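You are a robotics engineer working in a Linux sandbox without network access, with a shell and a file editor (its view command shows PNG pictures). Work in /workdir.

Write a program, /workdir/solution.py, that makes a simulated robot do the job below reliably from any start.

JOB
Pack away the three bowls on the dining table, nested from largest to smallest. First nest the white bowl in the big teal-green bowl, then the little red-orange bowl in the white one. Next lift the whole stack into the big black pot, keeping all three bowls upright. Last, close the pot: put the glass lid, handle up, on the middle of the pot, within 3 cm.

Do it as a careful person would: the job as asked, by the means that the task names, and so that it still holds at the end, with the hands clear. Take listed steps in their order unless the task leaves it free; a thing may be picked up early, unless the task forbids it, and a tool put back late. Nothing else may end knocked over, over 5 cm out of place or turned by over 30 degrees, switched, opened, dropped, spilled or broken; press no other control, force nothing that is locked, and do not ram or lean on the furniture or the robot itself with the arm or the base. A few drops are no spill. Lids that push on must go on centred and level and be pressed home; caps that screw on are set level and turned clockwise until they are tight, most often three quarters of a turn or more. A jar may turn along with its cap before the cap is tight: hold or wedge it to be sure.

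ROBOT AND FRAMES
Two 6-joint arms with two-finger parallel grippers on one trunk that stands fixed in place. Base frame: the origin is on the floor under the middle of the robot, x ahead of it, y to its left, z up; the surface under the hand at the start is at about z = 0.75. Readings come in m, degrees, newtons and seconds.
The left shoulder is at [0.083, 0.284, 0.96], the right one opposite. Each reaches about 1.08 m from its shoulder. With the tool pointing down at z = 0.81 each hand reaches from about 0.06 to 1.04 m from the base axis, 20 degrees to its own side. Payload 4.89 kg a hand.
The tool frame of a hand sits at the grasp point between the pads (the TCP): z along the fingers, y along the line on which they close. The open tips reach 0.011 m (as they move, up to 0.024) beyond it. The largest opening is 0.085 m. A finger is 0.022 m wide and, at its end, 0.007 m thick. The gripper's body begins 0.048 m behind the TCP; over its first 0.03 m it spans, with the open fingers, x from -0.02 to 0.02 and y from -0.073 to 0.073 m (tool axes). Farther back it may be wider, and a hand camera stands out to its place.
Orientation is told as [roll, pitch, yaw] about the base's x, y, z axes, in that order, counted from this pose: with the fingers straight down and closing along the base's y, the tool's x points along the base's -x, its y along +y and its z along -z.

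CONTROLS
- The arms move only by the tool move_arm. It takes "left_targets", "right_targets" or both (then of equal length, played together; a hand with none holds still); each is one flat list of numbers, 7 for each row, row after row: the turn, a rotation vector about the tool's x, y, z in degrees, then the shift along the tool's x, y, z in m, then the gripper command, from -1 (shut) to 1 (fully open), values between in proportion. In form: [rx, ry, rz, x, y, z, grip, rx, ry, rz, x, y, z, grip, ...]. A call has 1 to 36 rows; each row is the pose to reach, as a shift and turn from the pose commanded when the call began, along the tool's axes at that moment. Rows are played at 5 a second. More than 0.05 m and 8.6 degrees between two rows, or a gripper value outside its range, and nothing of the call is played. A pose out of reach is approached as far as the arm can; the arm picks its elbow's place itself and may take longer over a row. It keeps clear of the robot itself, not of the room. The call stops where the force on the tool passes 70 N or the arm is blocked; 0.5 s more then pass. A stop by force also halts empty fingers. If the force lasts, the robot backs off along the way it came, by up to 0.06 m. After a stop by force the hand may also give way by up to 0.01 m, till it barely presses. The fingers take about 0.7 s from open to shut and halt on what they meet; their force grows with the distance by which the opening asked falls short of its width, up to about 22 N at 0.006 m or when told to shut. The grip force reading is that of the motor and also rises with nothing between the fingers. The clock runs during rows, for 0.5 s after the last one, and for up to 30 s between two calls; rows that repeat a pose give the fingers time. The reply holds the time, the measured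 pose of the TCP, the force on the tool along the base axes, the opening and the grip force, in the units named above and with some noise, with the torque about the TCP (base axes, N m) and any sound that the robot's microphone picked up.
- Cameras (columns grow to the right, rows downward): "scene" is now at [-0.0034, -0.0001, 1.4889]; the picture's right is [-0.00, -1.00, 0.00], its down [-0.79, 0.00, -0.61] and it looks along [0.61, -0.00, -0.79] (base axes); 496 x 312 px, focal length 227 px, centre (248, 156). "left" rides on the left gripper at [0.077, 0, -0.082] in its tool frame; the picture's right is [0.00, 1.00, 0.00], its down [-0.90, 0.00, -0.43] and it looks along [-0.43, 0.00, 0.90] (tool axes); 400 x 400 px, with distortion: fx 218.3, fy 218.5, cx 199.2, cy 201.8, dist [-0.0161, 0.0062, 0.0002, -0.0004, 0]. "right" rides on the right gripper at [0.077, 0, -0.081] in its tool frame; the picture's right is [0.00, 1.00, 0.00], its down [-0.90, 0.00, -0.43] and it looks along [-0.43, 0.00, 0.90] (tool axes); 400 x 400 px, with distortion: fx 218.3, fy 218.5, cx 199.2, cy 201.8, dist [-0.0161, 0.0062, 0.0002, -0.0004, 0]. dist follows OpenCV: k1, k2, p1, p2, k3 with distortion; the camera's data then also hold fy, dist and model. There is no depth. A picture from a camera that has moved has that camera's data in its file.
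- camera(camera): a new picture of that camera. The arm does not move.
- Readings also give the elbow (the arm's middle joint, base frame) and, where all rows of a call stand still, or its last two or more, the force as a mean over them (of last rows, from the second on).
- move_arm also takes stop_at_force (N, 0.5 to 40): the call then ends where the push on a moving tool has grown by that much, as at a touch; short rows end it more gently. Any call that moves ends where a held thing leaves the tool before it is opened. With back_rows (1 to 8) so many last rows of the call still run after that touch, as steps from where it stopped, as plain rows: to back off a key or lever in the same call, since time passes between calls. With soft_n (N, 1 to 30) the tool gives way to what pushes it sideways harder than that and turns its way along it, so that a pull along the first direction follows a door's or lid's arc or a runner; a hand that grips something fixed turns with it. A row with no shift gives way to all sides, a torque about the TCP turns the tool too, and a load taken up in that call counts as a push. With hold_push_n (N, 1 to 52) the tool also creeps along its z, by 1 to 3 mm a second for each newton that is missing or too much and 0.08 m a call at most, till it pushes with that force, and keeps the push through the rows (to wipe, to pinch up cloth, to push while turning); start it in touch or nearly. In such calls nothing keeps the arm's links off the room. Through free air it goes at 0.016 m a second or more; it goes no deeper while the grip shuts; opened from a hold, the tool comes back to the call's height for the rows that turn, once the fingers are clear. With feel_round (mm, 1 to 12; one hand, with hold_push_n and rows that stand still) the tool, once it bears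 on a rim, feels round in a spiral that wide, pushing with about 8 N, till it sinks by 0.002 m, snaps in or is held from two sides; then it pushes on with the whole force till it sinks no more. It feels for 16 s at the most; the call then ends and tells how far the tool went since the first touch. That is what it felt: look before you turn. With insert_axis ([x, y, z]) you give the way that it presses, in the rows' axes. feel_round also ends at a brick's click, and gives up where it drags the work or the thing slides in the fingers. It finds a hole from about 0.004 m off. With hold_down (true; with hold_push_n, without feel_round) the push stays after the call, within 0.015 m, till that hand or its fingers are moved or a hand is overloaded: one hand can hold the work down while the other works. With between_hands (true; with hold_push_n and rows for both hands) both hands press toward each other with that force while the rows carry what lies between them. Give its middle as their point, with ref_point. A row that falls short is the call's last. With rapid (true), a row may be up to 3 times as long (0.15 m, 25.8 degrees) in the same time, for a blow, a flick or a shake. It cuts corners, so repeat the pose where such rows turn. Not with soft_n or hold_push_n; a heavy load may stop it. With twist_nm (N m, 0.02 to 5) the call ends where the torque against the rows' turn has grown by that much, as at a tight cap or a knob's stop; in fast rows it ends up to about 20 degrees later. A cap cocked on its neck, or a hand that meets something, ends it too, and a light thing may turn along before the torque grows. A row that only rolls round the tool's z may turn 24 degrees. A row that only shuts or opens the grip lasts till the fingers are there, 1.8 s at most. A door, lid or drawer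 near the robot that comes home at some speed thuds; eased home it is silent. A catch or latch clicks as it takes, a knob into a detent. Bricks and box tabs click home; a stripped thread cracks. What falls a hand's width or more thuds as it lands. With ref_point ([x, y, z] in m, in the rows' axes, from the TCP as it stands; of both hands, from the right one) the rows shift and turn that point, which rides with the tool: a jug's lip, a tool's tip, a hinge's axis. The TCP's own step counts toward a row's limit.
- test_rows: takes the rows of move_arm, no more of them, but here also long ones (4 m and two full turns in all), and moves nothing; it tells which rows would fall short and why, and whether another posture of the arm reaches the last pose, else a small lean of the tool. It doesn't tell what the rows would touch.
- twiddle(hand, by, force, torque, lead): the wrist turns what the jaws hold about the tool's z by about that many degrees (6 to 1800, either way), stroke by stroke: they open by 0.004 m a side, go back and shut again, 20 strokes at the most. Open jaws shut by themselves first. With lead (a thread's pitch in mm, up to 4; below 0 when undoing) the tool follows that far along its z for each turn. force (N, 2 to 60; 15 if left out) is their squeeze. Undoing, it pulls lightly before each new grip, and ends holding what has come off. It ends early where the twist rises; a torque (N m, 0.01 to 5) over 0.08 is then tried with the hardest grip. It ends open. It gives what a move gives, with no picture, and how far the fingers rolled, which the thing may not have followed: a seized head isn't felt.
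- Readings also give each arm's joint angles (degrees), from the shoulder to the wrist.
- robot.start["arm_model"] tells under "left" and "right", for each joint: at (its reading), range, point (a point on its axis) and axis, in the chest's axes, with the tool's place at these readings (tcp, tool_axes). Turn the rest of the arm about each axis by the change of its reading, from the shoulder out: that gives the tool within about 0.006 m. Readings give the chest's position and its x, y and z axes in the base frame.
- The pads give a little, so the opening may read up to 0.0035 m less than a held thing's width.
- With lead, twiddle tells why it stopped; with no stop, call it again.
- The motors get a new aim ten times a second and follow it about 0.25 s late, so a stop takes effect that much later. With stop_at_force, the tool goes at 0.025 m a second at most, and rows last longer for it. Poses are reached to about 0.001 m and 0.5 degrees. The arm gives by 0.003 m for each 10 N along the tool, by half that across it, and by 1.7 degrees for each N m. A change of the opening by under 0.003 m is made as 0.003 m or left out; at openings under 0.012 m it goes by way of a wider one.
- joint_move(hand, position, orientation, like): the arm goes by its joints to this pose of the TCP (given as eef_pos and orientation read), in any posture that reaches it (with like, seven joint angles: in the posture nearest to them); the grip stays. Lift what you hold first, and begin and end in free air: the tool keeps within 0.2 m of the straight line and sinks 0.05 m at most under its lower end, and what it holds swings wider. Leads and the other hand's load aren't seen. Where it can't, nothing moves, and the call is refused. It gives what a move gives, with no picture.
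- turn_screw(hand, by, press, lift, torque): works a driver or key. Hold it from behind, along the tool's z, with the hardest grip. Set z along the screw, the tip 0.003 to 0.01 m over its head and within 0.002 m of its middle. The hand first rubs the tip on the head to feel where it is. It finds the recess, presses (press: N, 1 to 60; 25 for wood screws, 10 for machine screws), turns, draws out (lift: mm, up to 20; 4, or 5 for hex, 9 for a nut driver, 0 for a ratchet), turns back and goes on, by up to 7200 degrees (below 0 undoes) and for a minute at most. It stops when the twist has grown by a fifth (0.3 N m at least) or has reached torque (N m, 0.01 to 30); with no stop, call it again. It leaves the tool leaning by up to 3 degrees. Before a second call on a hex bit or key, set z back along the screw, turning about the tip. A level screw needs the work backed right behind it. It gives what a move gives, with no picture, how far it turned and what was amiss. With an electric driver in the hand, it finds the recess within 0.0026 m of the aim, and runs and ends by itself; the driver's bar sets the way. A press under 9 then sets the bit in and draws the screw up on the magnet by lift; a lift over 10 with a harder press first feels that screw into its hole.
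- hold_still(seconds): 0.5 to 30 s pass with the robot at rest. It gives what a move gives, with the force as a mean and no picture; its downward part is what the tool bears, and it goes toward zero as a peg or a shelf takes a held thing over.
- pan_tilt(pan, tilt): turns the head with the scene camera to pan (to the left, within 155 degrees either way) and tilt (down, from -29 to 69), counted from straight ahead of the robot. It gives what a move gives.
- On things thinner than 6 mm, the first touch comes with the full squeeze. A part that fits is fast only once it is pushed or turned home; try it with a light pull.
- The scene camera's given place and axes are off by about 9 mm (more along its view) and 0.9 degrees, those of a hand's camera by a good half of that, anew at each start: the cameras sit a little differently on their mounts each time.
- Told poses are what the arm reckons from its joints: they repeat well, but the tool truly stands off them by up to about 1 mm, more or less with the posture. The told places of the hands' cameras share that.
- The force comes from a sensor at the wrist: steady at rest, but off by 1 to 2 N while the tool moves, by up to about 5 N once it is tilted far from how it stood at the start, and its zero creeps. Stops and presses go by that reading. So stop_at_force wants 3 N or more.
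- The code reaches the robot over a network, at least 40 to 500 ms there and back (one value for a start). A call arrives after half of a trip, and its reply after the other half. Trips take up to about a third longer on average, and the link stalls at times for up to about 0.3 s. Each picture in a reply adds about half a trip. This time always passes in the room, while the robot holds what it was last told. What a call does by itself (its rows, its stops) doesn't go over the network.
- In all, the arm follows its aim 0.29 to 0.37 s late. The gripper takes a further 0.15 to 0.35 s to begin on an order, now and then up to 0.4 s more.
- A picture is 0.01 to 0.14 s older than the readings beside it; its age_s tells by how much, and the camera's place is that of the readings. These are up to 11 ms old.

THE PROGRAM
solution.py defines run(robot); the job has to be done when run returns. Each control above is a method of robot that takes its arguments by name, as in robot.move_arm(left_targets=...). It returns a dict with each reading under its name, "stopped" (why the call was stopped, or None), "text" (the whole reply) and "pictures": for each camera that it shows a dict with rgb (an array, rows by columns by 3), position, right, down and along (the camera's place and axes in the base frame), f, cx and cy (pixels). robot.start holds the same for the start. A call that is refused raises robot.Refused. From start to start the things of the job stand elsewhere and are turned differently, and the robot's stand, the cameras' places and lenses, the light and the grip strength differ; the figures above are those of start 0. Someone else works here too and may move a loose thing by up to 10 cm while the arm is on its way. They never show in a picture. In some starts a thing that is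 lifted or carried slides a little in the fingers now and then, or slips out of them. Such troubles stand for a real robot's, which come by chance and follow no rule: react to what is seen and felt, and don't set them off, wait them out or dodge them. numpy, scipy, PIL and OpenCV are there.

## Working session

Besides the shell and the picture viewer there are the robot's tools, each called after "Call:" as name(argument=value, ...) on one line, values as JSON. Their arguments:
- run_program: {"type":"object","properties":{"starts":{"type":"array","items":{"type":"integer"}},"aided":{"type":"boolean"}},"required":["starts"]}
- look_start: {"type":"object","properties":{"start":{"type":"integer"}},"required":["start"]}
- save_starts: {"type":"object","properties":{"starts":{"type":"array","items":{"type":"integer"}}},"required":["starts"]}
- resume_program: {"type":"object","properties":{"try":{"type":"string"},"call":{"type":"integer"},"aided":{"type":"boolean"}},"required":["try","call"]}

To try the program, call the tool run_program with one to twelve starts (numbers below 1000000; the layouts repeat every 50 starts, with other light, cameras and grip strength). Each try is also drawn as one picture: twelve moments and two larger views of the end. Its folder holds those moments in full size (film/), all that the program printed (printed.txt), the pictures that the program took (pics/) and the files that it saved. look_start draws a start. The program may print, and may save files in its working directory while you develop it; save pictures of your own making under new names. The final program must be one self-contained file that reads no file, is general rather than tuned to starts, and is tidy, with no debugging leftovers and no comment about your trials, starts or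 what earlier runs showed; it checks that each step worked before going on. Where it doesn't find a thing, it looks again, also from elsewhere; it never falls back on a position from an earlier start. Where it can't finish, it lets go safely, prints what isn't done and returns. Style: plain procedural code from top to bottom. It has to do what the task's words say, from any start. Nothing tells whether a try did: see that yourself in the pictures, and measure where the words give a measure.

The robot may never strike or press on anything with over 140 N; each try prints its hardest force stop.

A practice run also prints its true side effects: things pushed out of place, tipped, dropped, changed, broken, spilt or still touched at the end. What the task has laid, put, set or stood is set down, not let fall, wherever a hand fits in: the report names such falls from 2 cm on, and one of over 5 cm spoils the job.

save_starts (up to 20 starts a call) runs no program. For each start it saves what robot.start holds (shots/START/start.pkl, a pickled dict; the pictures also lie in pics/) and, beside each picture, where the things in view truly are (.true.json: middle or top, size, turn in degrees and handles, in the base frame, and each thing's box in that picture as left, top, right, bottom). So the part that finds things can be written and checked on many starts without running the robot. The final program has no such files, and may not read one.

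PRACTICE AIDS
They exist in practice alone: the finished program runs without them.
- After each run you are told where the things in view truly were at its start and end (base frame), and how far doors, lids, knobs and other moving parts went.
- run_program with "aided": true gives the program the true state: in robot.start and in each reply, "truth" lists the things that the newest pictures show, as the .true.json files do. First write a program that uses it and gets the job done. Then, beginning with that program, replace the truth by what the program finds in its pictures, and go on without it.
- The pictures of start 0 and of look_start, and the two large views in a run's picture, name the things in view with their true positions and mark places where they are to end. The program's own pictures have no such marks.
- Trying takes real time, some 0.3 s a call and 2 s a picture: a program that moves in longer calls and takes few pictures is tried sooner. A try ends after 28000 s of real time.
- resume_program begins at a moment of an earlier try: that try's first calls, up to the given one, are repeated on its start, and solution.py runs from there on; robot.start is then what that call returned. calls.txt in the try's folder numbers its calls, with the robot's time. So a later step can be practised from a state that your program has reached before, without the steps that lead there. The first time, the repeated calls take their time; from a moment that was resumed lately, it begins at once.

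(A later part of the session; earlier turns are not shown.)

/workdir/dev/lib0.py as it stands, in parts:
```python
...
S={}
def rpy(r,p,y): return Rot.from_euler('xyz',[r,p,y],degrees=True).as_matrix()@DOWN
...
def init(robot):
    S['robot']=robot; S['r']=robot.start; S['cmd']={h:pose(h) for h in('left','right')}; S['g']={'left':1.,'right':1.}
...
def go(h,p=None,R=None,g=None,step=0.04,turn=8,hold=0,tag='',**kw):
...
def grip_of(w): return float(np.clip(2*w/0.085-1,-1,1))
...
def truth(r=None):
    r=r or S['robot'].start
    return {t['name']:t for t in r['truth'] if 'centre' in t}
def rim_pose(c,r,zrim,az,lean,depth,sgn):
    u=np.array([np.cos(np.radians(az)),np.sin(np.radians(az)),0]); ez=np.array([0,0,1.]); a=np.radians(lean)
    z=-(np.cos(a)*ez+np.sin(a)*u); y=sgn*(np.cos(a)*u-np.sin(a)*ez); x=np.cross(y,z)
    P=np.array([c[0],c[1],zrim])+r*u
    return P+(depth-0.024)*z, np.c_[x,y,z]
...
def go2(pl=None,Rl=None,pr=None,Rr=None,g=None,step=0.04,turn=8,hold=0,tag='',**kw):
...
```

View /workdir/v/a.png

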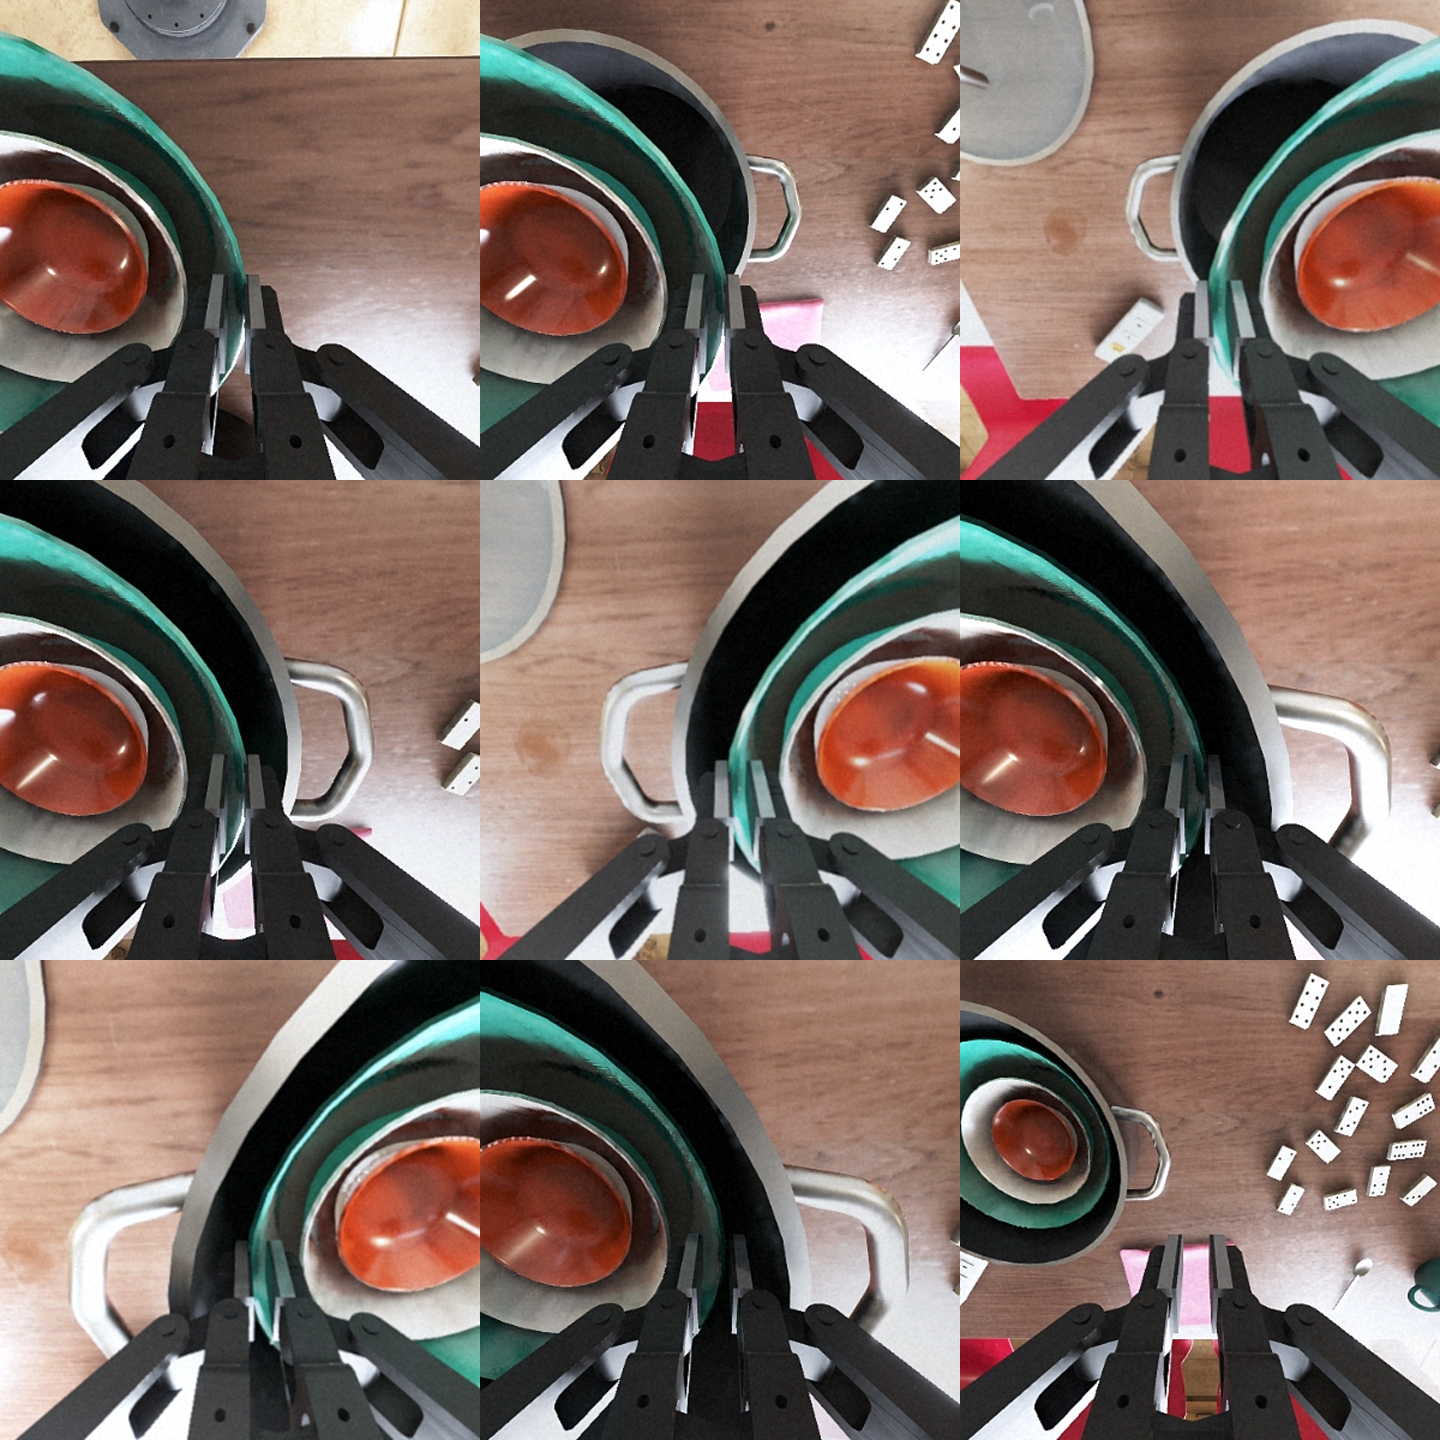

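```bash
cd /workdir; cat > dev/e5.py <<'E'
NAMES={'white':'soup bowl','teal':'snack bowl','red':'salsa bowl','pot':'stock pot','lid':'pot lid'}
RZ={'white':(0.075,0.065),'teal':(0.105,0.091),'red':(0.05,0.043),'pot':(0.125,0.132),'lid':(0.128,0.008)}
W={}; LOG=[]
Z=lambda v:np.array([0,0,v])
def shot(cams,tag):
    for c in cams:
        r=S['robot'].camera(camera=c); p=dict(r['pictures'][c]); p['rgb']=cv2.imencode('.png',p['rgb'])[1]
        T=truth(r)
        for k,n in NAMES.items():
            if n in T:
                if k in W and np.linalg.norm(np.array(T[n]['centre'])-W[k]['centre'])>0.0015 or k in W and abs(T[n]['tilt']-W[k]['tilt'])>1: print('      CHANGE',tag,k,T[n]['centre'],'yaw',T[n]['yaw'],'tilt',T[n]['tilt'],T[n]['foot_top_z'])
                W[k]=T[n]
        LOG.append(dict(cam=c,tag=tag,pic=p,truth={k:T[n] for k,n in NAMES.items() if n in T},known=dict(W),read={k:v for k,v in S['r'].items() if k not in('pictures','truth','text')}))
def xy(k): return np.array([*W[k]['centre'][:2],0])
def top(k): return W[k]['foot_top_z'][1] if k!='lid' else W[k]['foot_top_z'][0]+0.008
def view(k,yaw=0,H=None):
    H=H or max(0.2,2.3*RZ[k][0]); return xy(k)+Z(top(k)+H-0.081),rpy(0,0,yaw)
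def watch(k,az):
    u=np.array([np.cos(np.radians(az)),np.sin(np.radians(az)),0])
    return xy(k)+u*(RZ[k][0]+0.12)+Z(top(k)+0.2),rpy(0,-10,az+180)
def nest(k,into,depth,zf):
    for attempt in range(3):
        go('left',*view(k),g=grip_of(0.03),hold=1); shot(['left'],k+'_view')
        for _ in range(3):
            c=xy(k); p,R=rim_pose(c,RZ[k][0]-0.0025,top(k),90,14,depth,1)
            go('left',p-0.06*R[:,2],R,hold=1); shot(['left'],k+'_pre')
            if np.linalg.norm(c-xy(k))<0.004: break
        go('left',p,step=0.015,hold=1,tag='down'); shot(['left'],k+'_down')
        go('left',g=-1,tag='shut')
        r=go('left',p+Z(0.03),step=0.01,hold=2,tag='lift'); shot(['left','right'],k+'_lift')
        if r['left_width']>0.001:
            r=go('left',p+Z(0.115),step=0.025,tag='up')
        if r['left_width']>0.001:
            for _ in range(3):
                t=xy(into); q,Rq=rim_pose(t-[0,0.005,0],RZ[k][0]-0.0025,0.75+zf+RZ[k][1],90,10,depth,1)
                r=go('left',q+Z(0.115-zf),Rq,step=0.025,hold=2,tag='over'); shot(['left','right'],k+'_over')
                if np.linalg.norm(t-xy(into))<0.004: break
        if r['left_width']>0.001:
            r=go('left',q+Z(0.02),step=0.02,hold=2,tag='near'); shot(['left','right'],k+'_near')
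            go('left',q-Z(0.008),step=0.003,stop_at_force=4,tag='set'); shot(['left'],k+'_set')
            go('left',g=grip_of(r['left_width']+0.009),tag='open'); p,R=S['cmd']['left']
            go('left',p-0.05*R[:,2],step=0.015,tag='out')
        go('left',*view('teal'),g=grip_of(0.03),hold=1); shot(['left','right','scene'],k+'_check')
        if np.linalg.norm(xy(k)-xy(into))<0.03: return True
        if W[k]['tilt']>20: return False
def stack():
    R=rpy(0,0,0); d=0.016; e=np.array([0,0.0992,0]); zt=0.841-d+0.024
    two=lambda c,**k: go2(c+e,R,c-e,R,**k)
    for attempt in range(2):
        for _ in range(3):
            c=xy('teal'); two(c+Z(zt+0.075),g=grip_of(0.028),hold=1); shot(['left','right'],'teal_pre')
            if np.linalg.norm(c-xy('teal'))<0.003: break
        two(c+Z(zt),step=0.015,hold=1,tag='down'); shot(['left','right'],'teal_down')
        go2(g=-1,tag='shut')
        ok=lambda r:min(r['left_width'],r['right_width'])>0.002 and not r['stopped']
        r=two(c+Z(zt+0.025),step=0.008,hold=2,tag='lift'); shot(['left','right'],'teal_lift')
        if ok(r): r=two(c+Z(zt+0.152),step=0.02,hold=1,tag='up'); shot(['left','right'],'teal_up')
        if ok(r):
            for _ in range(3):
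                t=xy('pot'); r=two(t+Z(zt+0.152),step=0.025,hold=2,tag='over'); shot(['left','right'],'teal_over')
                if np.linalg.norm(t-xy('pot'))<0.003: break
        if ok(r): r=two(t+Z(0.882+0.024+0.012),step=0.015,hold=2,tag='near'); shot(['left','right'],'teal_near')
        if ok(r):
            r=two(t+Z(0.86),step=0.004,stop_at_force=5,tag='set'); shot(['left','right'],'teal_set')
            go2(g=grip_of(max(r['left_width'],r['right_width'])+0.005),tag='open')
        else: go2(g=grip_of(0.025),tag='open')
        go2(S['cmd']['left'][0]+Z(0.06),None,S['cmd']['right'][0]+Z(0.06),None,step=0.015,hold=1,tag='out'); shot(['left','right'],'teal_out')
        if np.linalg.norm(xy('teal')-xy('pot'))<0.03: return True
        if W['teal']['tilt']>10: return False
def lid():
    pl,Rl=watch('pot',130)
    go2(S['cmd']['left'][0]+[-0.05,0.1,0.1],None,S['cmd']['right'][0]+[-0.05,-0.1,0.1],None,g=1)
    go2(pl,Rl,*view('lid'),hold=1); shot(['left','right','scene'],'lid_view')
    for attempt in range(2):
        for _ in range(3):
            c=xy('lid'); yaw=(W['lid']['yaw']-15+90)%180-90+15; R=rpy(0,-20,yaw); p=c+Z(0.793)-0.023*R[:,2]
            go('right',p+Z(0.07),R,g=grip_of(0.045),hold=1); shot(['right'],'lid_pre')
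            if np.linalg.norm(c-xy('lid'))<0.004: break
        go('right',p,step=0.015,hold=1,tag='down'); shot(['right'],'lid_down')
        go('right',g=-1,tag='shut')
        r=go('right',p+Z(0.03),step=0.01,hold=2,tag='lift'); shot(['right'],'lid_lift')
        if r['right_width']>0.002: r=go('right',p+Z(0.16),step=0.025,tag='up')
        if r['right_width']>0.002:
            for _ in range(3):
                t=xy('pot'); R=rpy(0,-20,35); q=t+Z(0.793+0.132)-0.023*R[:,2]
                r=go('right',q+Z(0.028),R,step=0.025,turn=6,hold=2,tag='over'); shot(['left','right'],'lid_over')
                if np.linalg.norm(t-xy('pot'))<0.004: break
        if r['right_width']>0.002:
            go('right',q-Z(0.02),step=0.003,stop_at_force=5,tag='set'); shot(['left'],'lid_set')
        go('right',g=grip_of(0.045),tag='open')
        go('right',S['cmd']['right'][0]+[-0.03,-0.02,0.1],step=0.025,hold=1,tag='out'); shot(['left','right','scene'],'lid_out')
        if np.linalg.norm(xy('lid')-xy('pot'))<0.03 or W['lid']['tilt']>20: break
    go2(None,None,[0.5,-0.25,1.15],rpy(0,0,0)); go('left',xy('pot')+[-0.06,0,1.07],rpy(0,0,0),hold=1); shot(['left'],'lid_check')
def run(robot):
    init(robot)
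    for k,n in NAMES.items(): W[k]=truth()[n]
    try:
        print(robot.test_rows(right_targets=[0,0,0,0.05,0,0,1])['text'])
        go2(*view('white',-80,0.25),*view('lid',-70,0.33),hold=1); shot(['left','right','scene'],'cal0')
        go2(*view('white',80,0.25),*view('lid',90,0.33),turn=8.5,hold=1); shot(['left','right'],'cal1')
        go2(*view('white',0,0.2),*view('lid',10,0.27),hold=1); shot(['left','right'],'cal2')
        go('right',*watch('teal',-90),hold=1); shot(['right'],'watch')
        nest('white','teal',0.02,0.007) and nest('red','white',0.016,0.014) and stack() and lid()
    finally:
        pickle.dump(LOG,open('log.pkl','wb'))
E
cat dev/lib0.py dev/e5.py > solution.py
```

```text
(no output)
```

Call:
run_program(starts=[1,4,10,14], aided=true)

```text
start 1: the program ran to its end; ended at 159 s after 127 calls; force stops 0; side effects: none; picture: runs/006_start1/film.png
truly, at the start (base frame, m): soup bowl middle [0.443, 0.314, 0.783], turned 33.0 degrees; snack bowl middle [0.49, 0.0, 0.796], turned 90.0 degrees; salsa bowl middle [0.66, 0.32, 0.772], turned 90.0 degrees; stock pot top [0.79, 0.053, 0.755], turned 92.0 degrees; pot lid middle [0.567, -0.308, 0.783], turned 99.0 degrees; stock pot middle [0.79, 0.053, 0.816], turned 92.0 degrees; domino middle [0.614, 0.359, 0.754], turned 160.0 degrees; domino middle [0.632, 0.411, 0.754], turned 137.0 degrees; domino middle [0.694, 0.41, 0.754], turned 152.0 degrees; domino middle [0.62, 0.461, 0.754], turned -176.0 degrees; domino middle [0.677, 0.46, 0.754], turned -118.0 degrees; domino middle [0.742, 0.443, 0.754], turned 164.0 degrees; domino middle [0.784, 0.412, 0.754], turned -129.0 degrees; domino middle [0.671, 0.531, 0.754], turned 157.0 degrees; domino middle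 [0.585, 0.547, 0.754], turned -26.0 degrees; domino middle [0.809, 0.354, 0.754], turned 158.0 degrees
truly, at the end (base frame, m): soup bowl middle [0.792, 0.054, 0.794], turned 34.0 degrees; snack bowl middle [0.79, 0.051, 0.8], turned 90.0 degrees; salsa bowl middle [0.792, 0.054, 0.79], turned 85.0 degrees; stock pot top [0.79, 0.053, 0.755], turned 92.0 degrees; pot lid middle [0.79, 0.054, 0.916], turned 35.0 degrees; stock pot middle [0.79, 0.053, 0.816], turned 92.0 degrees; domino middle [0.809, 0.354, 0.754], turned 158.0 degrees
truly, parts that move: remote cooler key slides from 0 (shut) to 2 (open) mm: -0 at the start, -0 to -0 on the way, -0 at the end; remote warmer key slides from 0 (shut) to 2 (open) mm: -0 at the start, -0 to -0 on the way, -0 at the end; remote power key slides from 0 (shut) to 2 (open) mm: -0 at the start, -0 to -0 on the way, -0 at the end
p=[0.569, -0.3153, 0.8466] o=[0.2, -19.8, 99.2] F=[0.6, 0.2, -0.5] T=[-0.02, 0.06, 0.02] w=0.0452 gf=0.1 stop=None pics=[]
out            t=128.8 right p=[0.5395, -0.3357, 0.9464] o=[0.2, -19.7, 99.2] F=[0.7, -0.1, -0.4] T=[0.02, 0.07, 0.01] w=0.0452 gf=0.1 stop=None pics=[]
               t=131.6 right p=[0.6343, -0.3204, 0.8862] o=[0.3, -19.8, 99.2] F=[-0.1, 0.0, 0.2] T=[-0.05, -0.04, -0.01] w=0.0452 gf=0.1 stop=None pics=[]
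down           t=134.0 right p=[0.6336, -0.3202, 0.8162] o=[0.2, -19.8, 99.2] F=[0.5, 0.1, 0.3] T=[-0.03, 0.04, 0.03] w=0.0452 gf=0.1 stop=None pics=[]
shut           t=136.0 right p=[0.6334, -0.3203, 0.8162] o=[0.3, -19.7, 99.1] F=[0.4, 0.2, 0.3] T=[-0.06, -0.12, 0.03] w=0.0155 gf=24.4 stop=None pics=[]
lift           t=138.1 right p=[0.634, -0.3208, 0.846] o=[0.2, -19.7, 99.2] F=[0.5, 0.4, -5.0] T=[-0.09, 0.05, 0.01] w=0.0155 gf=23.8 stop=None pics=[]
      CHANGE lid_lift lid [0.633, -0.313, 0.813] yaw 99.0 tilt 0 [0.779, 0.846]
up             t=140.5 right p=[0.6345, -0.3201, 0.9761] o=[0.2, -19.7, 99.2] F=[0.7, 0.1, -4.6] T=[-0.05, 0.07, 0.03] w=0.0155 gf=24.3 stop=None pics=[]
over           t=144.9 right p=[0.7827, 0.0501, 0.974] o=[0.0, -19.9, 35.4] F=[-0.2, -0.5, -4.5] T=[0.06, 0.02, 0.04] w=0.0155 gf=23.8 stop=None pics=[]
      CHANGE lid_over lid [0.789, 0.054, 0.941] yaw 35.0 tilt 0 [0.907, 0.975]
set            t=148.8 right p=[0.7831, 0.0498, 0.9486] o=[0.1, -19.9, 35.4] F=[-0.7, -0.7, -3.1] T=[0.19, -0.12, 0.07] w=0.0155 gf=23.2 stop=stopped in row 12 (right hand): the force on the tool changed by as much as was asked; the commanded pose now lies on the row's line, as far along as the tool got pics=[]
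      CHANGE lid_set lid [0.79, 0.054, 0.916] yaw 35.0 tilt 0 [0.882, 0.949]
open           t=150.6 right p=[0.7833, 0.0498, 0.9486] o=[0.1, -20.0, 35.4] F=[0.1, -0.1, 0.1] T=[0.0, 0.03, 0.02] w=0.0452 gf=0.0 stop=None pics=[]
out            t=152.7 right p=[0.7529, 0.0308, 1.0488] o=[-0.1, -19.5, 35.4] F=[-0.2, 0.2, -0.4] T=[-0.01, -0.03, 0.0] w=0.0452 gf=0.1 stop=None pics=[]
               t=156.6 left p=[0.6327, 0.2407, 1.0813] o=[-0.3, -10.4, -49.9] F=[1.4, -0.1, 0.3] T=[0.08, 0.17, -0.02] w=0.0848 gf=0.0 stop=None pics=[]
               t=156.6 right p=[0.4991, -0.2482, 1.1512] o=[0.0, 0.0, -0.2] F=[0.9, 0.1, 0.2] T=[-0.01, 0.12, 0.02] w=0.0452 gf=0.0 stop=None pics=[]
               t=159.1 left p=[0.7294, 0.0526, 1.0711] o=[-0.2, 0.0, 0.1] F=[0.2, -0.1, 0.1] T=[0.03, 0.01, 0.01] w=0.0848 gf=0.0 stop=None pics=[]

start 4: the program ran to its end; ended at 134 s after 115 calls; force stops 0; side effects: none; picture: runs/006_start4/film.png
truly, at the start (base frame, m): soup bowl middle [0.34, 0.384, 0.783], turned -32.0 degrees; snack bowl middle [0.372, 0.08, 0.796], turned 147.0 degrees; salsa bowl middle [0.56, 0.37, 0.772], turned 90.0 degrees; stock pot top [0.67, 0.08, 0.755], turned 90.0 degrees; pot lid middle [0.404, -0.275, 0.783], turned -90.0 degrees; stock pot middle [0.67, 0.08, 0.816], turned 90.0 degrees; domino middle [0.514, 0.409, 0.754], turned 160.0 degrees; domino middle [0.532, 0.461, 0.754], turned 137.0 degrees; domino middle [0.52, 0.511, 0.754], turned -176.0 degrees; domino box middle [0.38, 0.6, 0.775], turned 94.0 degrees; domino middle [0.577, 0.51, 0.754], turned -118.0 degrees; domino middle [0.594, 0.46, 0.754], turned 152.0 degrees; domino middle [0.485, 0.597, 0.754], turned -26.0 degrees; domino middle [0.571,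 0.581, 0.754], turned 157.0 degrees
truly, at the end (base frame, m): soup bowl middle [0.67, 0.084, 0.794], turned -34.0 degrees; snack bowl middle [0.671, 0.079, 0.8], turned 145.0 degrees; salsa bowl middle [0.67, 0.082, 0.79], turned 86.0 degrees; pot lid middle [0.67, 0.078, 0.916], turned -146.0 degrees; stock pot middle [0.67, 0.08, 0.816], turned 90.0 degrees
truly, parts that move: remote cooler key slides from 0 (shut) to 2 (open) mm: -0 at the start, -0 to -0 on the way, -0 at the end; remote warmer key slides from 0 (shut) to 2 (open) mm: -0 at the start, -0 to -0 on the way, -0 at the end; remote power key slides from 0 (shut) to 2 (open) mm: -0 at the start, -0 to -0 on the way, -0 at the end
p=[0.5137, 0.2677, 1.0834] o=[-0.2, -9.6, -50.9] F=[0.9, -0.2, 0.4] T=[0.07, 0.1, -0.07] w=0.0852 gf=0.0 stop=None pics=[]
               t=102.7 right p=[0.4007, -0.2689, 0.9731] o=[-0.4, 0.1, -0.9] F=[0.3, 0.1, 0.1] T=[-0.01, 0.03, 0.02] w=0.0852 gf=0.0 stop=None pics=[]
               t=106.8 right p=[0.4009, -0.2777, 0.8859] o=[0.0, -19.6, 88.9] F=[0.3, -2.0, 1.3] T=[0.19, 0.04, 0.03] w=0.0453 gf=0.0 stop=None pics=[]
down           t=109.0 right p=[0.4003, -0.2781, 0.8157] o=[0.1, -19.6, 88.9] F=[0.5, -2.1, 1.0] T=[0.23, 0.06, 0.03] w=0.0453 gf=0.1 stop=None pics=[]
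shut           t=111.5 right p=[0.4009, -0.2782, 0.816] o=[0.0, -19.6, 89.1] F=[-0.4, -3.3, 2.0] T=[0.52, 0.03, 0.19] w=0.0156 gf=24.3 stop=None pics=[]
lift           t=113.5 right p=[0.4005, -0.2777, 0.8462] o=[0.0, -19.6, 88.9] F=[0.2, -2.1, -4.3] T=[0.26, 0.03, -0.02] w=0.0156 gf=24.9 stop=None pics=[]
      CHANGE lid_lift lid [0.401, -0.275, 0.813] yaw -91.0 tilt 0 [0.78, 0.847]
up             t=115.7 right p=[0.4001, -0.277, 0.9758] o=[0.1, -19.6, 88.9] F=[0.9, -1.4, -3.7] T=[0.14, 0.13, 0.02] w=0.0156 gf=24.6 stop=None pics=[]
over           t=120.5 right p=[0.6668, 0.0767, 0.9736] o=[-0.4, -20.0, 34.2] F=[1.1, -1.3, -4.9] T=[0.16, 0.12, 0.1] w=0.0156 gf=24.6 stop=None pics=[]
      CHANGE lid_over lid [0.67, 0.078, 0.941] yaw -146.0 tilt 1 [0.906, 0.976]
set            t=124.0 right p=[0.6672, 0.0762, 0.9482] o=[-0.3, -19.9, 34.2] F=[1.4, -0.9, -2.5] T=[0.02, 0.33, 0.1] w=0.0156 gf=24.8 stop=stopped in row 12 (right hand): the force on the tool changed by as much as was asked; the commanded pose now lies on the row's line, as far along as the tool got pics=[]
      CHANGE lid_set lid [0.67, 0.078, 0.916] yaw -146.0 tilt 0 [0.882, 0.949]
open           t=125.8 right p=[0.6673, 0.0762, 0.9482] o=[-0.4, -20.0, 34.2] F=[1.3, -1.3, 0.1] T=[0.16, 0.17, 0.11] w=0.0453 gf=0.0 stop=None pics=[]
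out            t=127.8 right p=[0.6366, 0.057, 1.0485] o=[-0.4, -20.0, 34.2] F=[1.2, -0.5, -0.3] T=[0.08, 0.12, 0.06] w=0.0453 gf=0.1 stop=None pics=[]
               t=131.4 left p=[0.5138, 0.2674, 1.0833] o=[-0.2, -9.6, -50.9] F=[0.4, -0.6, -0.2] T=[0.09, 0.03, -0.02] w=0.0852 gf=0.0 stop=None pics=[]
               t=131.4 right p=[0.4987, -0.249, 1.1506] o=[0.1, 0.1, -0.1] F=[-0.4, -0.2, 0.4] T=[0.03, -0.03, 0.02] w=0.0453 gf=0.1 stop=None pics=[]
               t=133.8 left p=[0.608, 0.0785, 1.0698] o=[0.3, 0.5, -0.8] F=[0.1, 0.5, -0.5] T=[-0.08, -0.02, -0.03] w=0.0852 gf=0.1 stop=None pics=[]

start 10: the program ran to its end; ended at 127 s after 115 calls; force stops 0; side effects: none; picture: runs/006_start10/film.png
truly, at the start (base frame, m): soup bowl middle [0.432, 0.29, 0.783], turned 165.0 degrees; snack bowl middle [0.515, 0.031, 0.796], turned 94.0 degrees; salsa bowl middle [0.66, 0.37, 0.772], turned 90.0 degrees; stock pot top [0.77, 0.08, 0.755], turned 90.0 degrees; pot lid middle [0.691, -0.28, 0.783], turned -176.0 degrees; stock pot middle [0.77, 0.08, 0.816], turned 90.0 degrees; domino middle [0.614, 0.409, 0.754], turned 160.0 degrees
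truly, at the end (base frame, m): soup bowl middle [0.771, 0.081, 0.794], turned 167.0 degrees; snack bowl middle [0.771, 0.083, 0.8], turned 96.0 degrees; salsa bowl middle [0.771, 0.079, 0.79], turned 86.0 degrees; stock pot top [0.77, 0.08, 0.755], turned 90.0 degrees; pot lid middle [0.776, 0.084, 0.916], turned -146.0 degrees; stock pot middle [0.77, 0.08, 0.816], turned 90.0 degrees
truly, parts that move: remote cooler key slides from 0 (shut) to 2 (open) mm: -0 at the start, -0 to -0 on the way, -0 at the end; remote warmer key slides from 0 (shut) to 2 (open) mm: -0 at the start, -0 to -0 on the way, -0 at the end; remote power key slides from 0 (shut) to 2 (open) mm: -0 at the start, -0 to -0 on the way, -0 at the end
.0 left p=[0.6157, 0.2714, 1.0807] o=[0.0, -10.2, -50.9] F=[-0.1, 0.4, -0.6] T=[-0.07, 0.01, -0.01] w=0.0851 gf=0.1 stop=None pics=[]
               t=99.0 right p=[0.683, -0.2785, 0.9686] o=[0.5, -0.2, -1.4] F=[1.0, -0.3, 0.3] T=[0.04, 0.15, 0.0] w=0.0851 gf=0.0 stop=None pics=[]
               t=101.2 right p=[0.675, -0.278, 0.882] o=[0.5, -20.1, 2.8] F=[0.3, 0.3, -0.9] T=[-0.04, -0.02, 0.03] w=0.0451 gf=0.0 stop=None pics=[]
down           t=103.3 right p=[0.6755, -0.2771, 0.8118] o=[0.5, -20.0, 2.8] F=[0.9, 0.8, -0.5] T=[-0.11, 0.08, 0.02] w=0.0451 gf=0.0 stop=None pics=[]
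shut           t=105.2 right p=[0.6756, -0.2774, 0.8121] o=[0.5, -20.0, 3.0] F=[0.7, 1.0, -0.4] T=[-0.16, 0.1, 0.1] w=0.0157 gf=39.2 stop=None pics=[]
lift           t=107.2 right p=[0.6756, -0.2775, 0.842] o=[0.5, -19.9, 2.8] F=[0.9, 1.3, -5.5] T=[-0.19, 0.12, -0.04] w=0.0157 gf=39.2 stop=None pics=[]
      CHANGE lid_lift lid [0.691, -0.277, 0.813] yaw -177.0 tilt 0 [0.78, 0.847]
up             t=109.3 right p=[0.6751, -0.2786, 0.9717] o=[0.5, -19.9, 2.8] F=[0.8, 0.5, -5.8] T=[-0.07, 0.09, 0.02] w=0.0157 gf=39.0 stop=None pics=[]
over           t=113.5 right p=[0.7633, 0.0758, 0.975] o=[0.4, -20.4, 33.6] F=[1.0, 0.6, -5.0] T=[-0.08, 0.15, 0.03] w=0.0157 gf=38.6 stop=None pics=[]
      CHANGE lid_over lid [0.776, 0.084, 0.946] yaw -146.0 tilt 0 [0.912, 0.981]
set            t=117.2 right p=[0.763, 0.0753, 0.9444] o=[0.3, -20.4, 33.6] F=[0.3, 0.7, -3.5] T=[0.1, -0.07, 0.06] w=0.0157 gf=39.1 stop=stopped in row 14 (right hand): the force on the tool changed by as much as was asked; the commanded pose now lies on the row's line, as far along as the tool got pics=[]
      CHANGE lid_set lid [0.776, 0.084, 0.916] yaw -146.0 tilt 0 [0.882, 0.949]
open           t=119.2 right p=[0.763, 0.0754, 0.9444] o=[0.4, -20.4, 33.7] F=[0.2, 1.0, -0.8] T=[-0.08, -0.02, 0.01] w=0.0451 gf=0.0 stop=None pics=[]
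out            t=121.1 right p=[0.7331, 0.0556, 1.0442] o=[0.4, -20.4, 33.6] F=[1.4, 1.0, -1.2] T=[-0.07, 0.12, 0.03] w=0.0451 gf=0.1 stop=None pics=[]
               t=124.3 left p=[0.6158, 0.2715, 1.0808] o=[0.0, -10.2, -50.8] F=[0.5, 0.5, -0.5] T=[-0.09, 0.07, -0.03] w=0.0851 gf=0.1 stop=None pics=[]
               t=124.3 right p=[0.5015, -0.2503, 1.151] o=[0.2, -0.1, 0.4] F=[0.6, 0.2, 0.8] T=[-0.02, 0.1, 0.0] w=0.0451 gf=0.0 stop=None pics=[]
               t=126.7 left p=[0.7102, 0.0824, 1.0694] o=[-0.2, -0.1, -0.8] F=[-0.3, 0.2, -0.4] T=[-0.02, -0.04, 0.0] w=0.0851 gf=0.0 stop=None pics=[]

start 14: the program ran to its end; ended at 139 s after 128 calls; force stops 0; side effects: none; picture: runs/006_start14/film.png
truly, at the start (base frame, m): soup bowl middle [0.534, 0.139, 0.783], turned 81.0 degrees; snack bowl middle [0.463, -0.126, 0.796], turned 176.0 degrees; salsa bowl middle [0.66, 0.32, 0.772], turned 90.0 degrees; pot lid middle [0.736, -0.303, 0.783], turned -82.0 degrees; stock pot middle [0.77, 0.03, 0.816], turned 90.0 degrees; domino middle [0.614, 0.359, 0.754], turned 160.0 degrees; domino middle [0.632, 0.411, 0.754], turned 137.0 degrees; domino middle [0.62, 0.461, 0.754], turned -176.0 degrees; domino middle [0.694, 0.41, 0.754], turned 152.0 degrees; domino middle [0.677, 0.46, 0.754], turned -118.0 degrees; domino middle [0.742, 0.443, 0.754], turned 164.0 degrees; domino box middle [0.48, 0.55, 0.775], turned 94.0 degrees; domino middle [0.585, 0.547, 0.754], turned -26.0 degrees; domino middle [0.784, 0.412, 0.754], turned -129.0 degrees; domino middle [0.809, 0.354, 0.754], turned 158.0 degrees; domino middle [0.671, 0.531, 0.754], turned 157.0 degrees
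truly, at the end (base frame, m): soup bowl middle [0.766, 0.029, 0.794], turned 74.0 degrees; snack bowl middle [0.77, 0.029, 0.8], turned 174.0 degrees; salsa bowl middle [0.766, 0.027, 0.79], turned 86.0 degrees; stock pot top [0.77, 0.03, 0.755], turned 90.0 degrees; pot lid middle [0.771, 0.03, 0.916], turned -145.0 degrees; stock pot middle [0.77, 0.03, 0.816], turned 90.0 degrees
truly, parts that move: remote cooler key slides from 0 (shut) to 2 (open) mm: -0 at the start, -0 to -0 on the way, -0 at the end; remote warmer key slides from 0 (shut) to 2 (open) mm: -0 at the start, -0 to -0 on the way, -0 at the end; remote power key slides from 0 (shut) to 2 (open) mm: -0 at the start, -0 to -0 on the way, -0 at the end
0.0 stop=None pics=[]
out            t=112.6 right p=[0.7014, -0.3296, 1.0255] o=[0.0, -19.0, 96.2] F=[-0.3, 0.1, -0.4] T=[0.01, -0.05, -0.05] w=0.0452 gf=0.1 stop=None pics=[]
      CHANGE lid_out lid [0.733, -0.302, 0.783] yaw -85.0 tilt 0 [0.75, 0.817]
               t=114.8 right p=[0.7331, -0.3099, 0.884] o=[0.1, -19.9, 94.9] F=[-0.2, -0.3, 0.2] T=[0.04, -0.06, -0.02] w=0.0452 gf=0.2 stop=None pics=[]
down           t=116.8 right p=[0.734, -0.3099, 0.8142] o=[0.0, -19.9, 94.9] F=[-0.5, -0.2, 0.3] T=[0.01, -0.06, -0.03] w=0.0452 gf=0.1 stop=None pics=[]
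shut           t=118.5 right p=[0.7339, -0.3099, 0.8144] o=[0.0, -19.9, 95.0] F=[-0.6, -1.1, 0.1] T=[0.25, -0.07, -0.08] w=0.0157 gf=40.2 stop=None pics=[]
lift           t=120.3 right p=[0.7332, -0.3094, 0.8442] o=[0.0, -19.9, 94.9] F=[-0.5, -0.2, -5.0] T=[0.03, -0.08, -0.05] w=0.0157 gf=40.6 stop=None pics=[]
      CHANGE lid_lift lid [0.733, -0.301, 0.813] yaw -85.0 tilt 0 [0.779, 0.846]
up             t=122.4 right p=[0.734, -0.3096, 0.9742] o=[0.1, -19.9, 94.9] F=[-0.5, -0.1, -5.0] T=[0.01, -0.09, -0.07] w=0.0157 gf=39.9 stop=None pics=[]
over           t=126.3 right p=[0.7638, 0.0256, 0.9745] o=[0.0, -19.9, 34.8] F=[-0.7, 0.5, -4.2] T=[-0.06, -0.08, -0.04] w=0.0157 gf=39.2 stop=None pics=[]
      CHANGE lid_over lid [0.771, 0.03, 0.943] yaw -145.0 tilt 0 [0.91, 0.977]
set            t=129.7 right p=[0.764, 0.0255, 0.9466] o=[0.0, -20.0, 34.8] F=[-0.6, 0.7, -2.1] T=[-0.06, -0.23, -0.05] w=0.0157 gf=39.3 stop=stopped in row 13 (right hand): the force on the tool changed by as much as was asked; the commanded pose now lies on the row's line, as far along as the tool got pics=[]
      CHANGE lid_set lid [0.771, 0.03, 0.916] yaw -145.0 tilt 0 [0.882, 0.949]
open           t=131.4 right p=[0.764, 0.0255, 0.9466] o=[0.0, -20.0, 34.8] F=[-0.7, 0.9, 0.3] T=[-0.12, -0.08, -0.07] w=0.0447 gf=0.2 stop=None pics=[]
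out            t=133.3 right p=[0.7341, 0.0047, 1.0471] o=[0.0, -20.1, 34.8] F=[-0.6, 1.0, -0.1] T=[-0.13, -0.1, -0.06] w=0.0447 gf=0.0 stop=None pics=[]
               t=136.4 left p=[0.6146, 0.2207, 1.0825] o=[0.0, -9.5, -51.8] F=[0.9, 0.3, -0.8] T=[-0.07, 0.12, -0.02] w=0.0847 gf=0.1 stop=None pics=[]
               t=136.4 right p=[0.5012, -0.2511, 1.1499] o=[0.2, -0.2, 0.2] F=[-0.1, 0.2, 0.2] T=[-0.04, 0.01, -0.03] w=0.0447 gf=0.0 stop=None pics=[]
               t=138.7 left p=[0.7059, 0.0299, 1.0683] o=[0.7, 0.4, -1.8] F=[0.0, 0.0, -0.4] T=[0.01, 0.01, 0.01] w=0.0847 gf=0.0 stop=None pics=[]
```

```bash
cd /workdir; ls runs
```

```text
002_start0
003_start0
004_start0
005_start0
006_start1
006_start10
006_start14
006_start4
```

```bash
cd /workdir; f(){ cut -c1-200 $1/printed.txt | sed 's/ pics=\[\]//; s/stop=None//; s/  */ /g'; }; f runs/006_start1 | head -1; for s in 1 14; do echo == $s; f runs/006_start$s | grep -v '^ t=' | sed -n '/teal_out/,$p' | head -14; done; echo; f runs/006_start4 | grep -E '^(set|open|shut|lift|near)|CHANGE' | head -34 | cut -c1-150
```

```text
every row is in reach
== 1
 CHANGE teal_out white [0.792, 0.054, 0.794] yaw 34.0 tilt 0 [0.762, 0.827]
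 CHANGE teal_out teal [0.79, 0.051, 0.8] yaw 90.0 tilt 0 [0.755, 0.846]
 CHANGE teal_out red [0.792, 0.054, 0.79] yaw 85.0 tilt 0 [0.769, 0.812]
down t=120.4 right p=[0.5693, -0.3154, 0.8165] o=[0.2, -19.8, 99.2] F=[0.4, -0.1, 0.2] T=[-0.01, 0.02, 0.02] w=0.0452 gf=0.0 
 CHANGE lid_down lid [0.632, -0.313, 0.783] yaw 99.0 tilt 0 [0.75, 0.817]
shut t=122.6 right p=[0.5693, -0.3154, 0.8166] o=[0.2, -19.8, 99.2] F=[0.6, 0.2, 0.3] T=[-0.06, 0.05, 0.03] w=0.0 gf=14.1 
lift t=124.7 right p=[0.569, -0.3153, 0.8467] o=[0.2, -19.8, 99.2] F=[0.2, 0.4, -0.5] T=[-0.05, 0.0, -0.01] w=0.0 gf=14.3 
open t=126.7 right p=[0.569, -0.3153, 0.8466] o=[0.2, -19.8, 99.2] F=[0.6, 0.2, -0.5] T=[-0.02, 0.06, 0.02] w=0.0452 gf=0.1 
out t=128.8 right p=[0.5395, -0.3357, 0.9464] o=[0.2, -19.7, 99.2] F=[0.7, -0.1, -0.4] T=[0.02, 0.07, 0.01] w=0.0452 gf=0.1 
down t=134.0 right p=[0.6336, -0.3202, 0.8162] o=[0.2, -19.8, 99.2] F=[0.5, 0.1, 0.3] T=[-0.03, 0.04, 0.03] w=0.0452 gf=0.1 
shut t=136.0 right p=[0.6334, -0.3203, 0.8162] o=[0.3, -19.7, 99.1] F=[0.4, 0.2, 0.3] T=[-0.06, -0.12, 0.03] w=0.0155 gf=24.4 
lift t=138.1 right p=[0.634, -0.3208, 0.846] o=[0.2, -19.7, 99.2] F=[0.5, 0.4, -5.0] T=[-0.09, 0.05, 0.01] w=0.0155 gf=23.8 
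 CHANGE lid_lift lid [0.633, -0.313, 0.813] yaw 99.0 tilt 0 [0.779, 0.846]
up t=140.5 right p=[0.6345, -0.3201, 0.9761] o=[0.2, -19.7, 99.2] F=[0.7, 0.1, -4.6] T=[-0.05, 0.07, 0.03] w=0.0155 gf=24.3 
== 14
 CHANGE teal_out white [0.766, 0.029, 0.794] yaw 74.0 tilt 0 [0.762, 0.827]
 CHANGE teal_out teal [0.77, 0.029, 0.8] yaw 174.0 tilt 0 [0.755, 0.846]
 CHANGE teal_out red [0.766, 0.027, 0.79] yaw 86.0 tilt 0 [0.769, 0.812]
down t=103.6 right p=[0.7322, -0.3109, 0.8187] o=[0.0, -19.0, 96.3] F=[-0.5, 0.2, 0.3] T=[-0.04, -0.09, -0.03] w=0.0447 gf=0.1 
shut t=105.9 right p=[0.7321, -0.3108, 0.8193] o=[0.0, -19.0, 96.5] F=[-0.7, -0.4, 1.8] T=[-0.05, -0.16, 0.11] w=0.0159 gf=39.4 
lift t=107.8 right p=[0.7326, -0.3101, 0.8488] o=[0.0, -19.0, 96.3] F=[-0.6, 0.0, -4.8] T=[0.0, -0.11, -0.05] w=0.0159 gf=39.7 
 CHANGE lid_lift lid [0.732, -0.303, 0.813] yaw -83.0 tilt 0 [0.779, 0.846]
up t=109.2 right p=[0.7319, -0.3089, 0.9258] o=[-0.2, -18.9, 96.3] F=[-0.9, 0.1, -0.4] T=[0.02, -0.13, -0.08] w=0.0 gf=27.8 stop=stopped in row 4 (right hand): the held thing left the tool
open t=110.7 right p=[0.7321, -0.309, 0.9255] o=[0.0, -19.0, 96.3] F=[-0.3, -0.2, -0.1] T=[0.05, -0.06, -0.03] w=0.0455 gf=0.0 
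out t=112.6 right p=[0.7014, -0.3296, 1.0255] o=[0.0, -19.0, 96.2] F=[-0.3, 0.1, -0.4] T=[0.01, -0.05, -0.05] w=0.0452 gf=0.1 
 CHANGE lid_out lid [0.733, -0.302, 0.783] yaw -85.0 tilt 0 [0.75, 0.817]
down t=116.8 right p=[0.734, -0.3099, 0.8142] o=[0.0, -19.9, 94.9] F=[-0.5, -0.2, 0.3] T=[0.01, -0.06, -0.03] w=0.0452 gf=0.1 
shut t=118.5 right p=[0.7339, -0.3099, 0.8144] o=[0.0, -19.9, 95.0] F=[-0.6, -1.1, 0.1] T=[0.25, -0.07, -0.08] w=0.0157 gf=40.2 
lift t=120.3 right p=[0.7332, -0.3094, 0.8442] o=[0.0, -19.9, 94.9] F=[-0.5, -0.2, -5.0] T=[0.03, -0.08, -0.05] w=0.0157 gf=40.6 

shut t=24.2 left p=[0.3407, 0.4569, 0.819] o=[-14.6, -0.1, 0.0] F=[1.2, -2.2, 1.4] T=[-0.35, 0.12, -0.07] w=0.0069 gf=24.8 
lift t=26.2 left p=[0.3402, 0.4575, 0.8489] o=[-13.6, -0.1, 0.0] F=[0.3, -0.2, -4.0] T=[0.21, 0.0, -0.04] w=0.0063 gf=25.1 
 CHANGE white_lift white [0.339, 0.387, 0.808] yaw -32.0 tilt 4 [0.768, 0.847]
 CHANGE white_over white [0.371, 0.08, 0.889] yaw -32.0 tilt 7 [0.843, 0.934]
near t=34.7 left p=[0.3722, 0.1483, 0.8459] o=[-10.2, 0.0, -0.1] F=[0.8, 0.1, -2.7] T=[0.2, 0.05, -0.03] w=0.0063 gf=25.6 
 CHANGE white_near white [0.371, 0.08, 0.8] yaw -32.0 tilt 7 [0.755, 0.846]
set t=37.0 left p=[0.3723, 0.1487, 0.837] o=[-10.5, 0.0, -0.1] F=[0.6, -0.9, -2.0] T=[0.07, 0.02, -0.05] w=0.0063 gf=24.5 stop=stopped in row 6 (left 
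 CHANGE white_set white [0.371, 0.08, 0.793] yaw -32.0 tilt 6 [0.75, 0.836]
open t=38.6 left p=[0.3723, 0.1487, 0.8369] o=[-10.0, 0.1, -0.1] F=[0.6, 0.5, -1.4] T=[0.03, 0.03, -0.05] w=0.0159 gf=0.3 
 CHANGE white_check white [0.371, 0.082, 0.789] yaw -32.0 tilt 0 [0.757, 0.822]
shut t=51.1 left p=[0.5592, 0.4194, 0.8051] o=[-13.7, 0.0, -0.1] F=[0.6, -0.9, 1.3] T=[-0.11, 0.06, -0.05] w=0.0063 gf=25.3 
lift t=53.1 left p=[0.5589, 0.4196, 0.8348] o=[-13.3, 0.0, -0.1] F=[0.9, -0.4, -1.9] T=[0.12, 0.09, -0.07] w=0.0063 gf=24.3 
 CHANGE red_lift red [0.559, 0.372, 0.799] yaw 88.0 tilt 4 [0.775, 0.824]
 CHANGE red_over red [0.371, 0.079, 0.877] yaw 88.0 tilt 8 [0.849, 0.905]
near t=61.9 left p=[0.3709, 0.1252, 0.8347] o=[-9.5, -0.1, 0.1] F=[1.2, -0.5, -1.4] T=[0.16, 0.15, -0.05] w=0.0063 gf=24.3 
 CHANGE red_near red [0.371, 0.08, 0.796] yaw 88.0 tilt 8 [0.768, 0.824]
set t=64.1 left p=[0.3711, 0.1256, 0.8262] o=[-9.8, -0.1, 0.1] F=[0.8, -0.5, -1.0] T=[0.15, 0.05, -0.04] w=0.0063 gf=24.6 stop=stopped in row 6 (left 
 CHANGE red_set red [0.371, 0.08, 0.788] yaw 88.0 tilt 7 [0.761, 0.816]
open t=65.7 left p=[0.3712, 0.1256, 0.8263] o=[-9.3, 0.0, 0.1] F=[0.6, 0.0, -0.6] T=[0.09, 0.03, -0.04] w=0.0159 gf=0.0 
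 CHANGE red_check red [0.371, 0.081, 0.785] yaw 88.0 tilt 0 [0.764, 0.807]
shut t=77.7 left p=[0.3726, 0.1795, 0.8493] o=[-0.3, 0.2, 0.9] F=[2.4, 1.1, 0.0] T=[-0.23, 0.03, 0.34] w=0.0105 gf=25.1 
shut t=77.7 right p=[0.3712, -0.0193, 0.8487] o=[0.5, -0.1, 0.8] F=[-2.7, -3.1, 1.5] T=[0.29, 0.07, 0.36] w=0.0105 gf=24.6 
lift t=79.7 left p=[0.3724, 0.18, 0.8726] o=[-0.4, 0.3, 0.9] F=[3.4, 1.3, -5.0] T=[-0.3, 0.0, 0.36] w=0.0105 gf=24.9 
lift t=79.7 right p=[0.3703, -0.0188, 0.8718] o=[0.5, 0.0, 0.8] F=[-3.3, -1.4, -4.4] T=[0.29, -0.03, 0.34] w=0.0105 gf=25.5 
 CHANGE teal_lift white [0.371, 0.083, 0.812] yaw -33.0 tilt 0 [0.78, 0.845]
 CHANGE teal_lift teal [0.372, 0.08, 0.818] yaw 146.0 tilt 0 [0.773, 0.864]
 CHANGE teal_lift red [0.371, 0.081, 0.808] yaw 87.0 tilt 0 [0.787, 0.83]
 CHANGE teal_up white [0.371, 0.083, 0.939] yaw -33.0 tilt 0 [0.906, 0.972]
 CHANGE teal_up teal [0.372, 0.08, 0.945] yaw 146.0 tilt 0 [0.899, 0.991]
 CHANGE teal_up red [0.371, 0.081, 0.935] yaw 87.0 tilt 0 [0.913, 0.957]
 CHANGE teal_over white [0.669, 0.083, 0.939] yaw -33.0 tilt 0 [0.906, 0.971]
 CHANGE teal_over teal [0.67, 0.08, 0.945] yaw 146.0 tilt 0 [0.899, 0.991]
 CHANGE teal_over red [0.669, 0.081, 0.935] yaw 87.0 tilt 0 [0.913, 0.956]
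near t=89.4 left p=[0.6707, 0.1794, 0.9152] o=[-0.3, 0.0, 0.8] F=[4.6, 2.4, -5.1] T=[-0.22, -0.03, 0.44] w=0.0105 gf=24.7 
```

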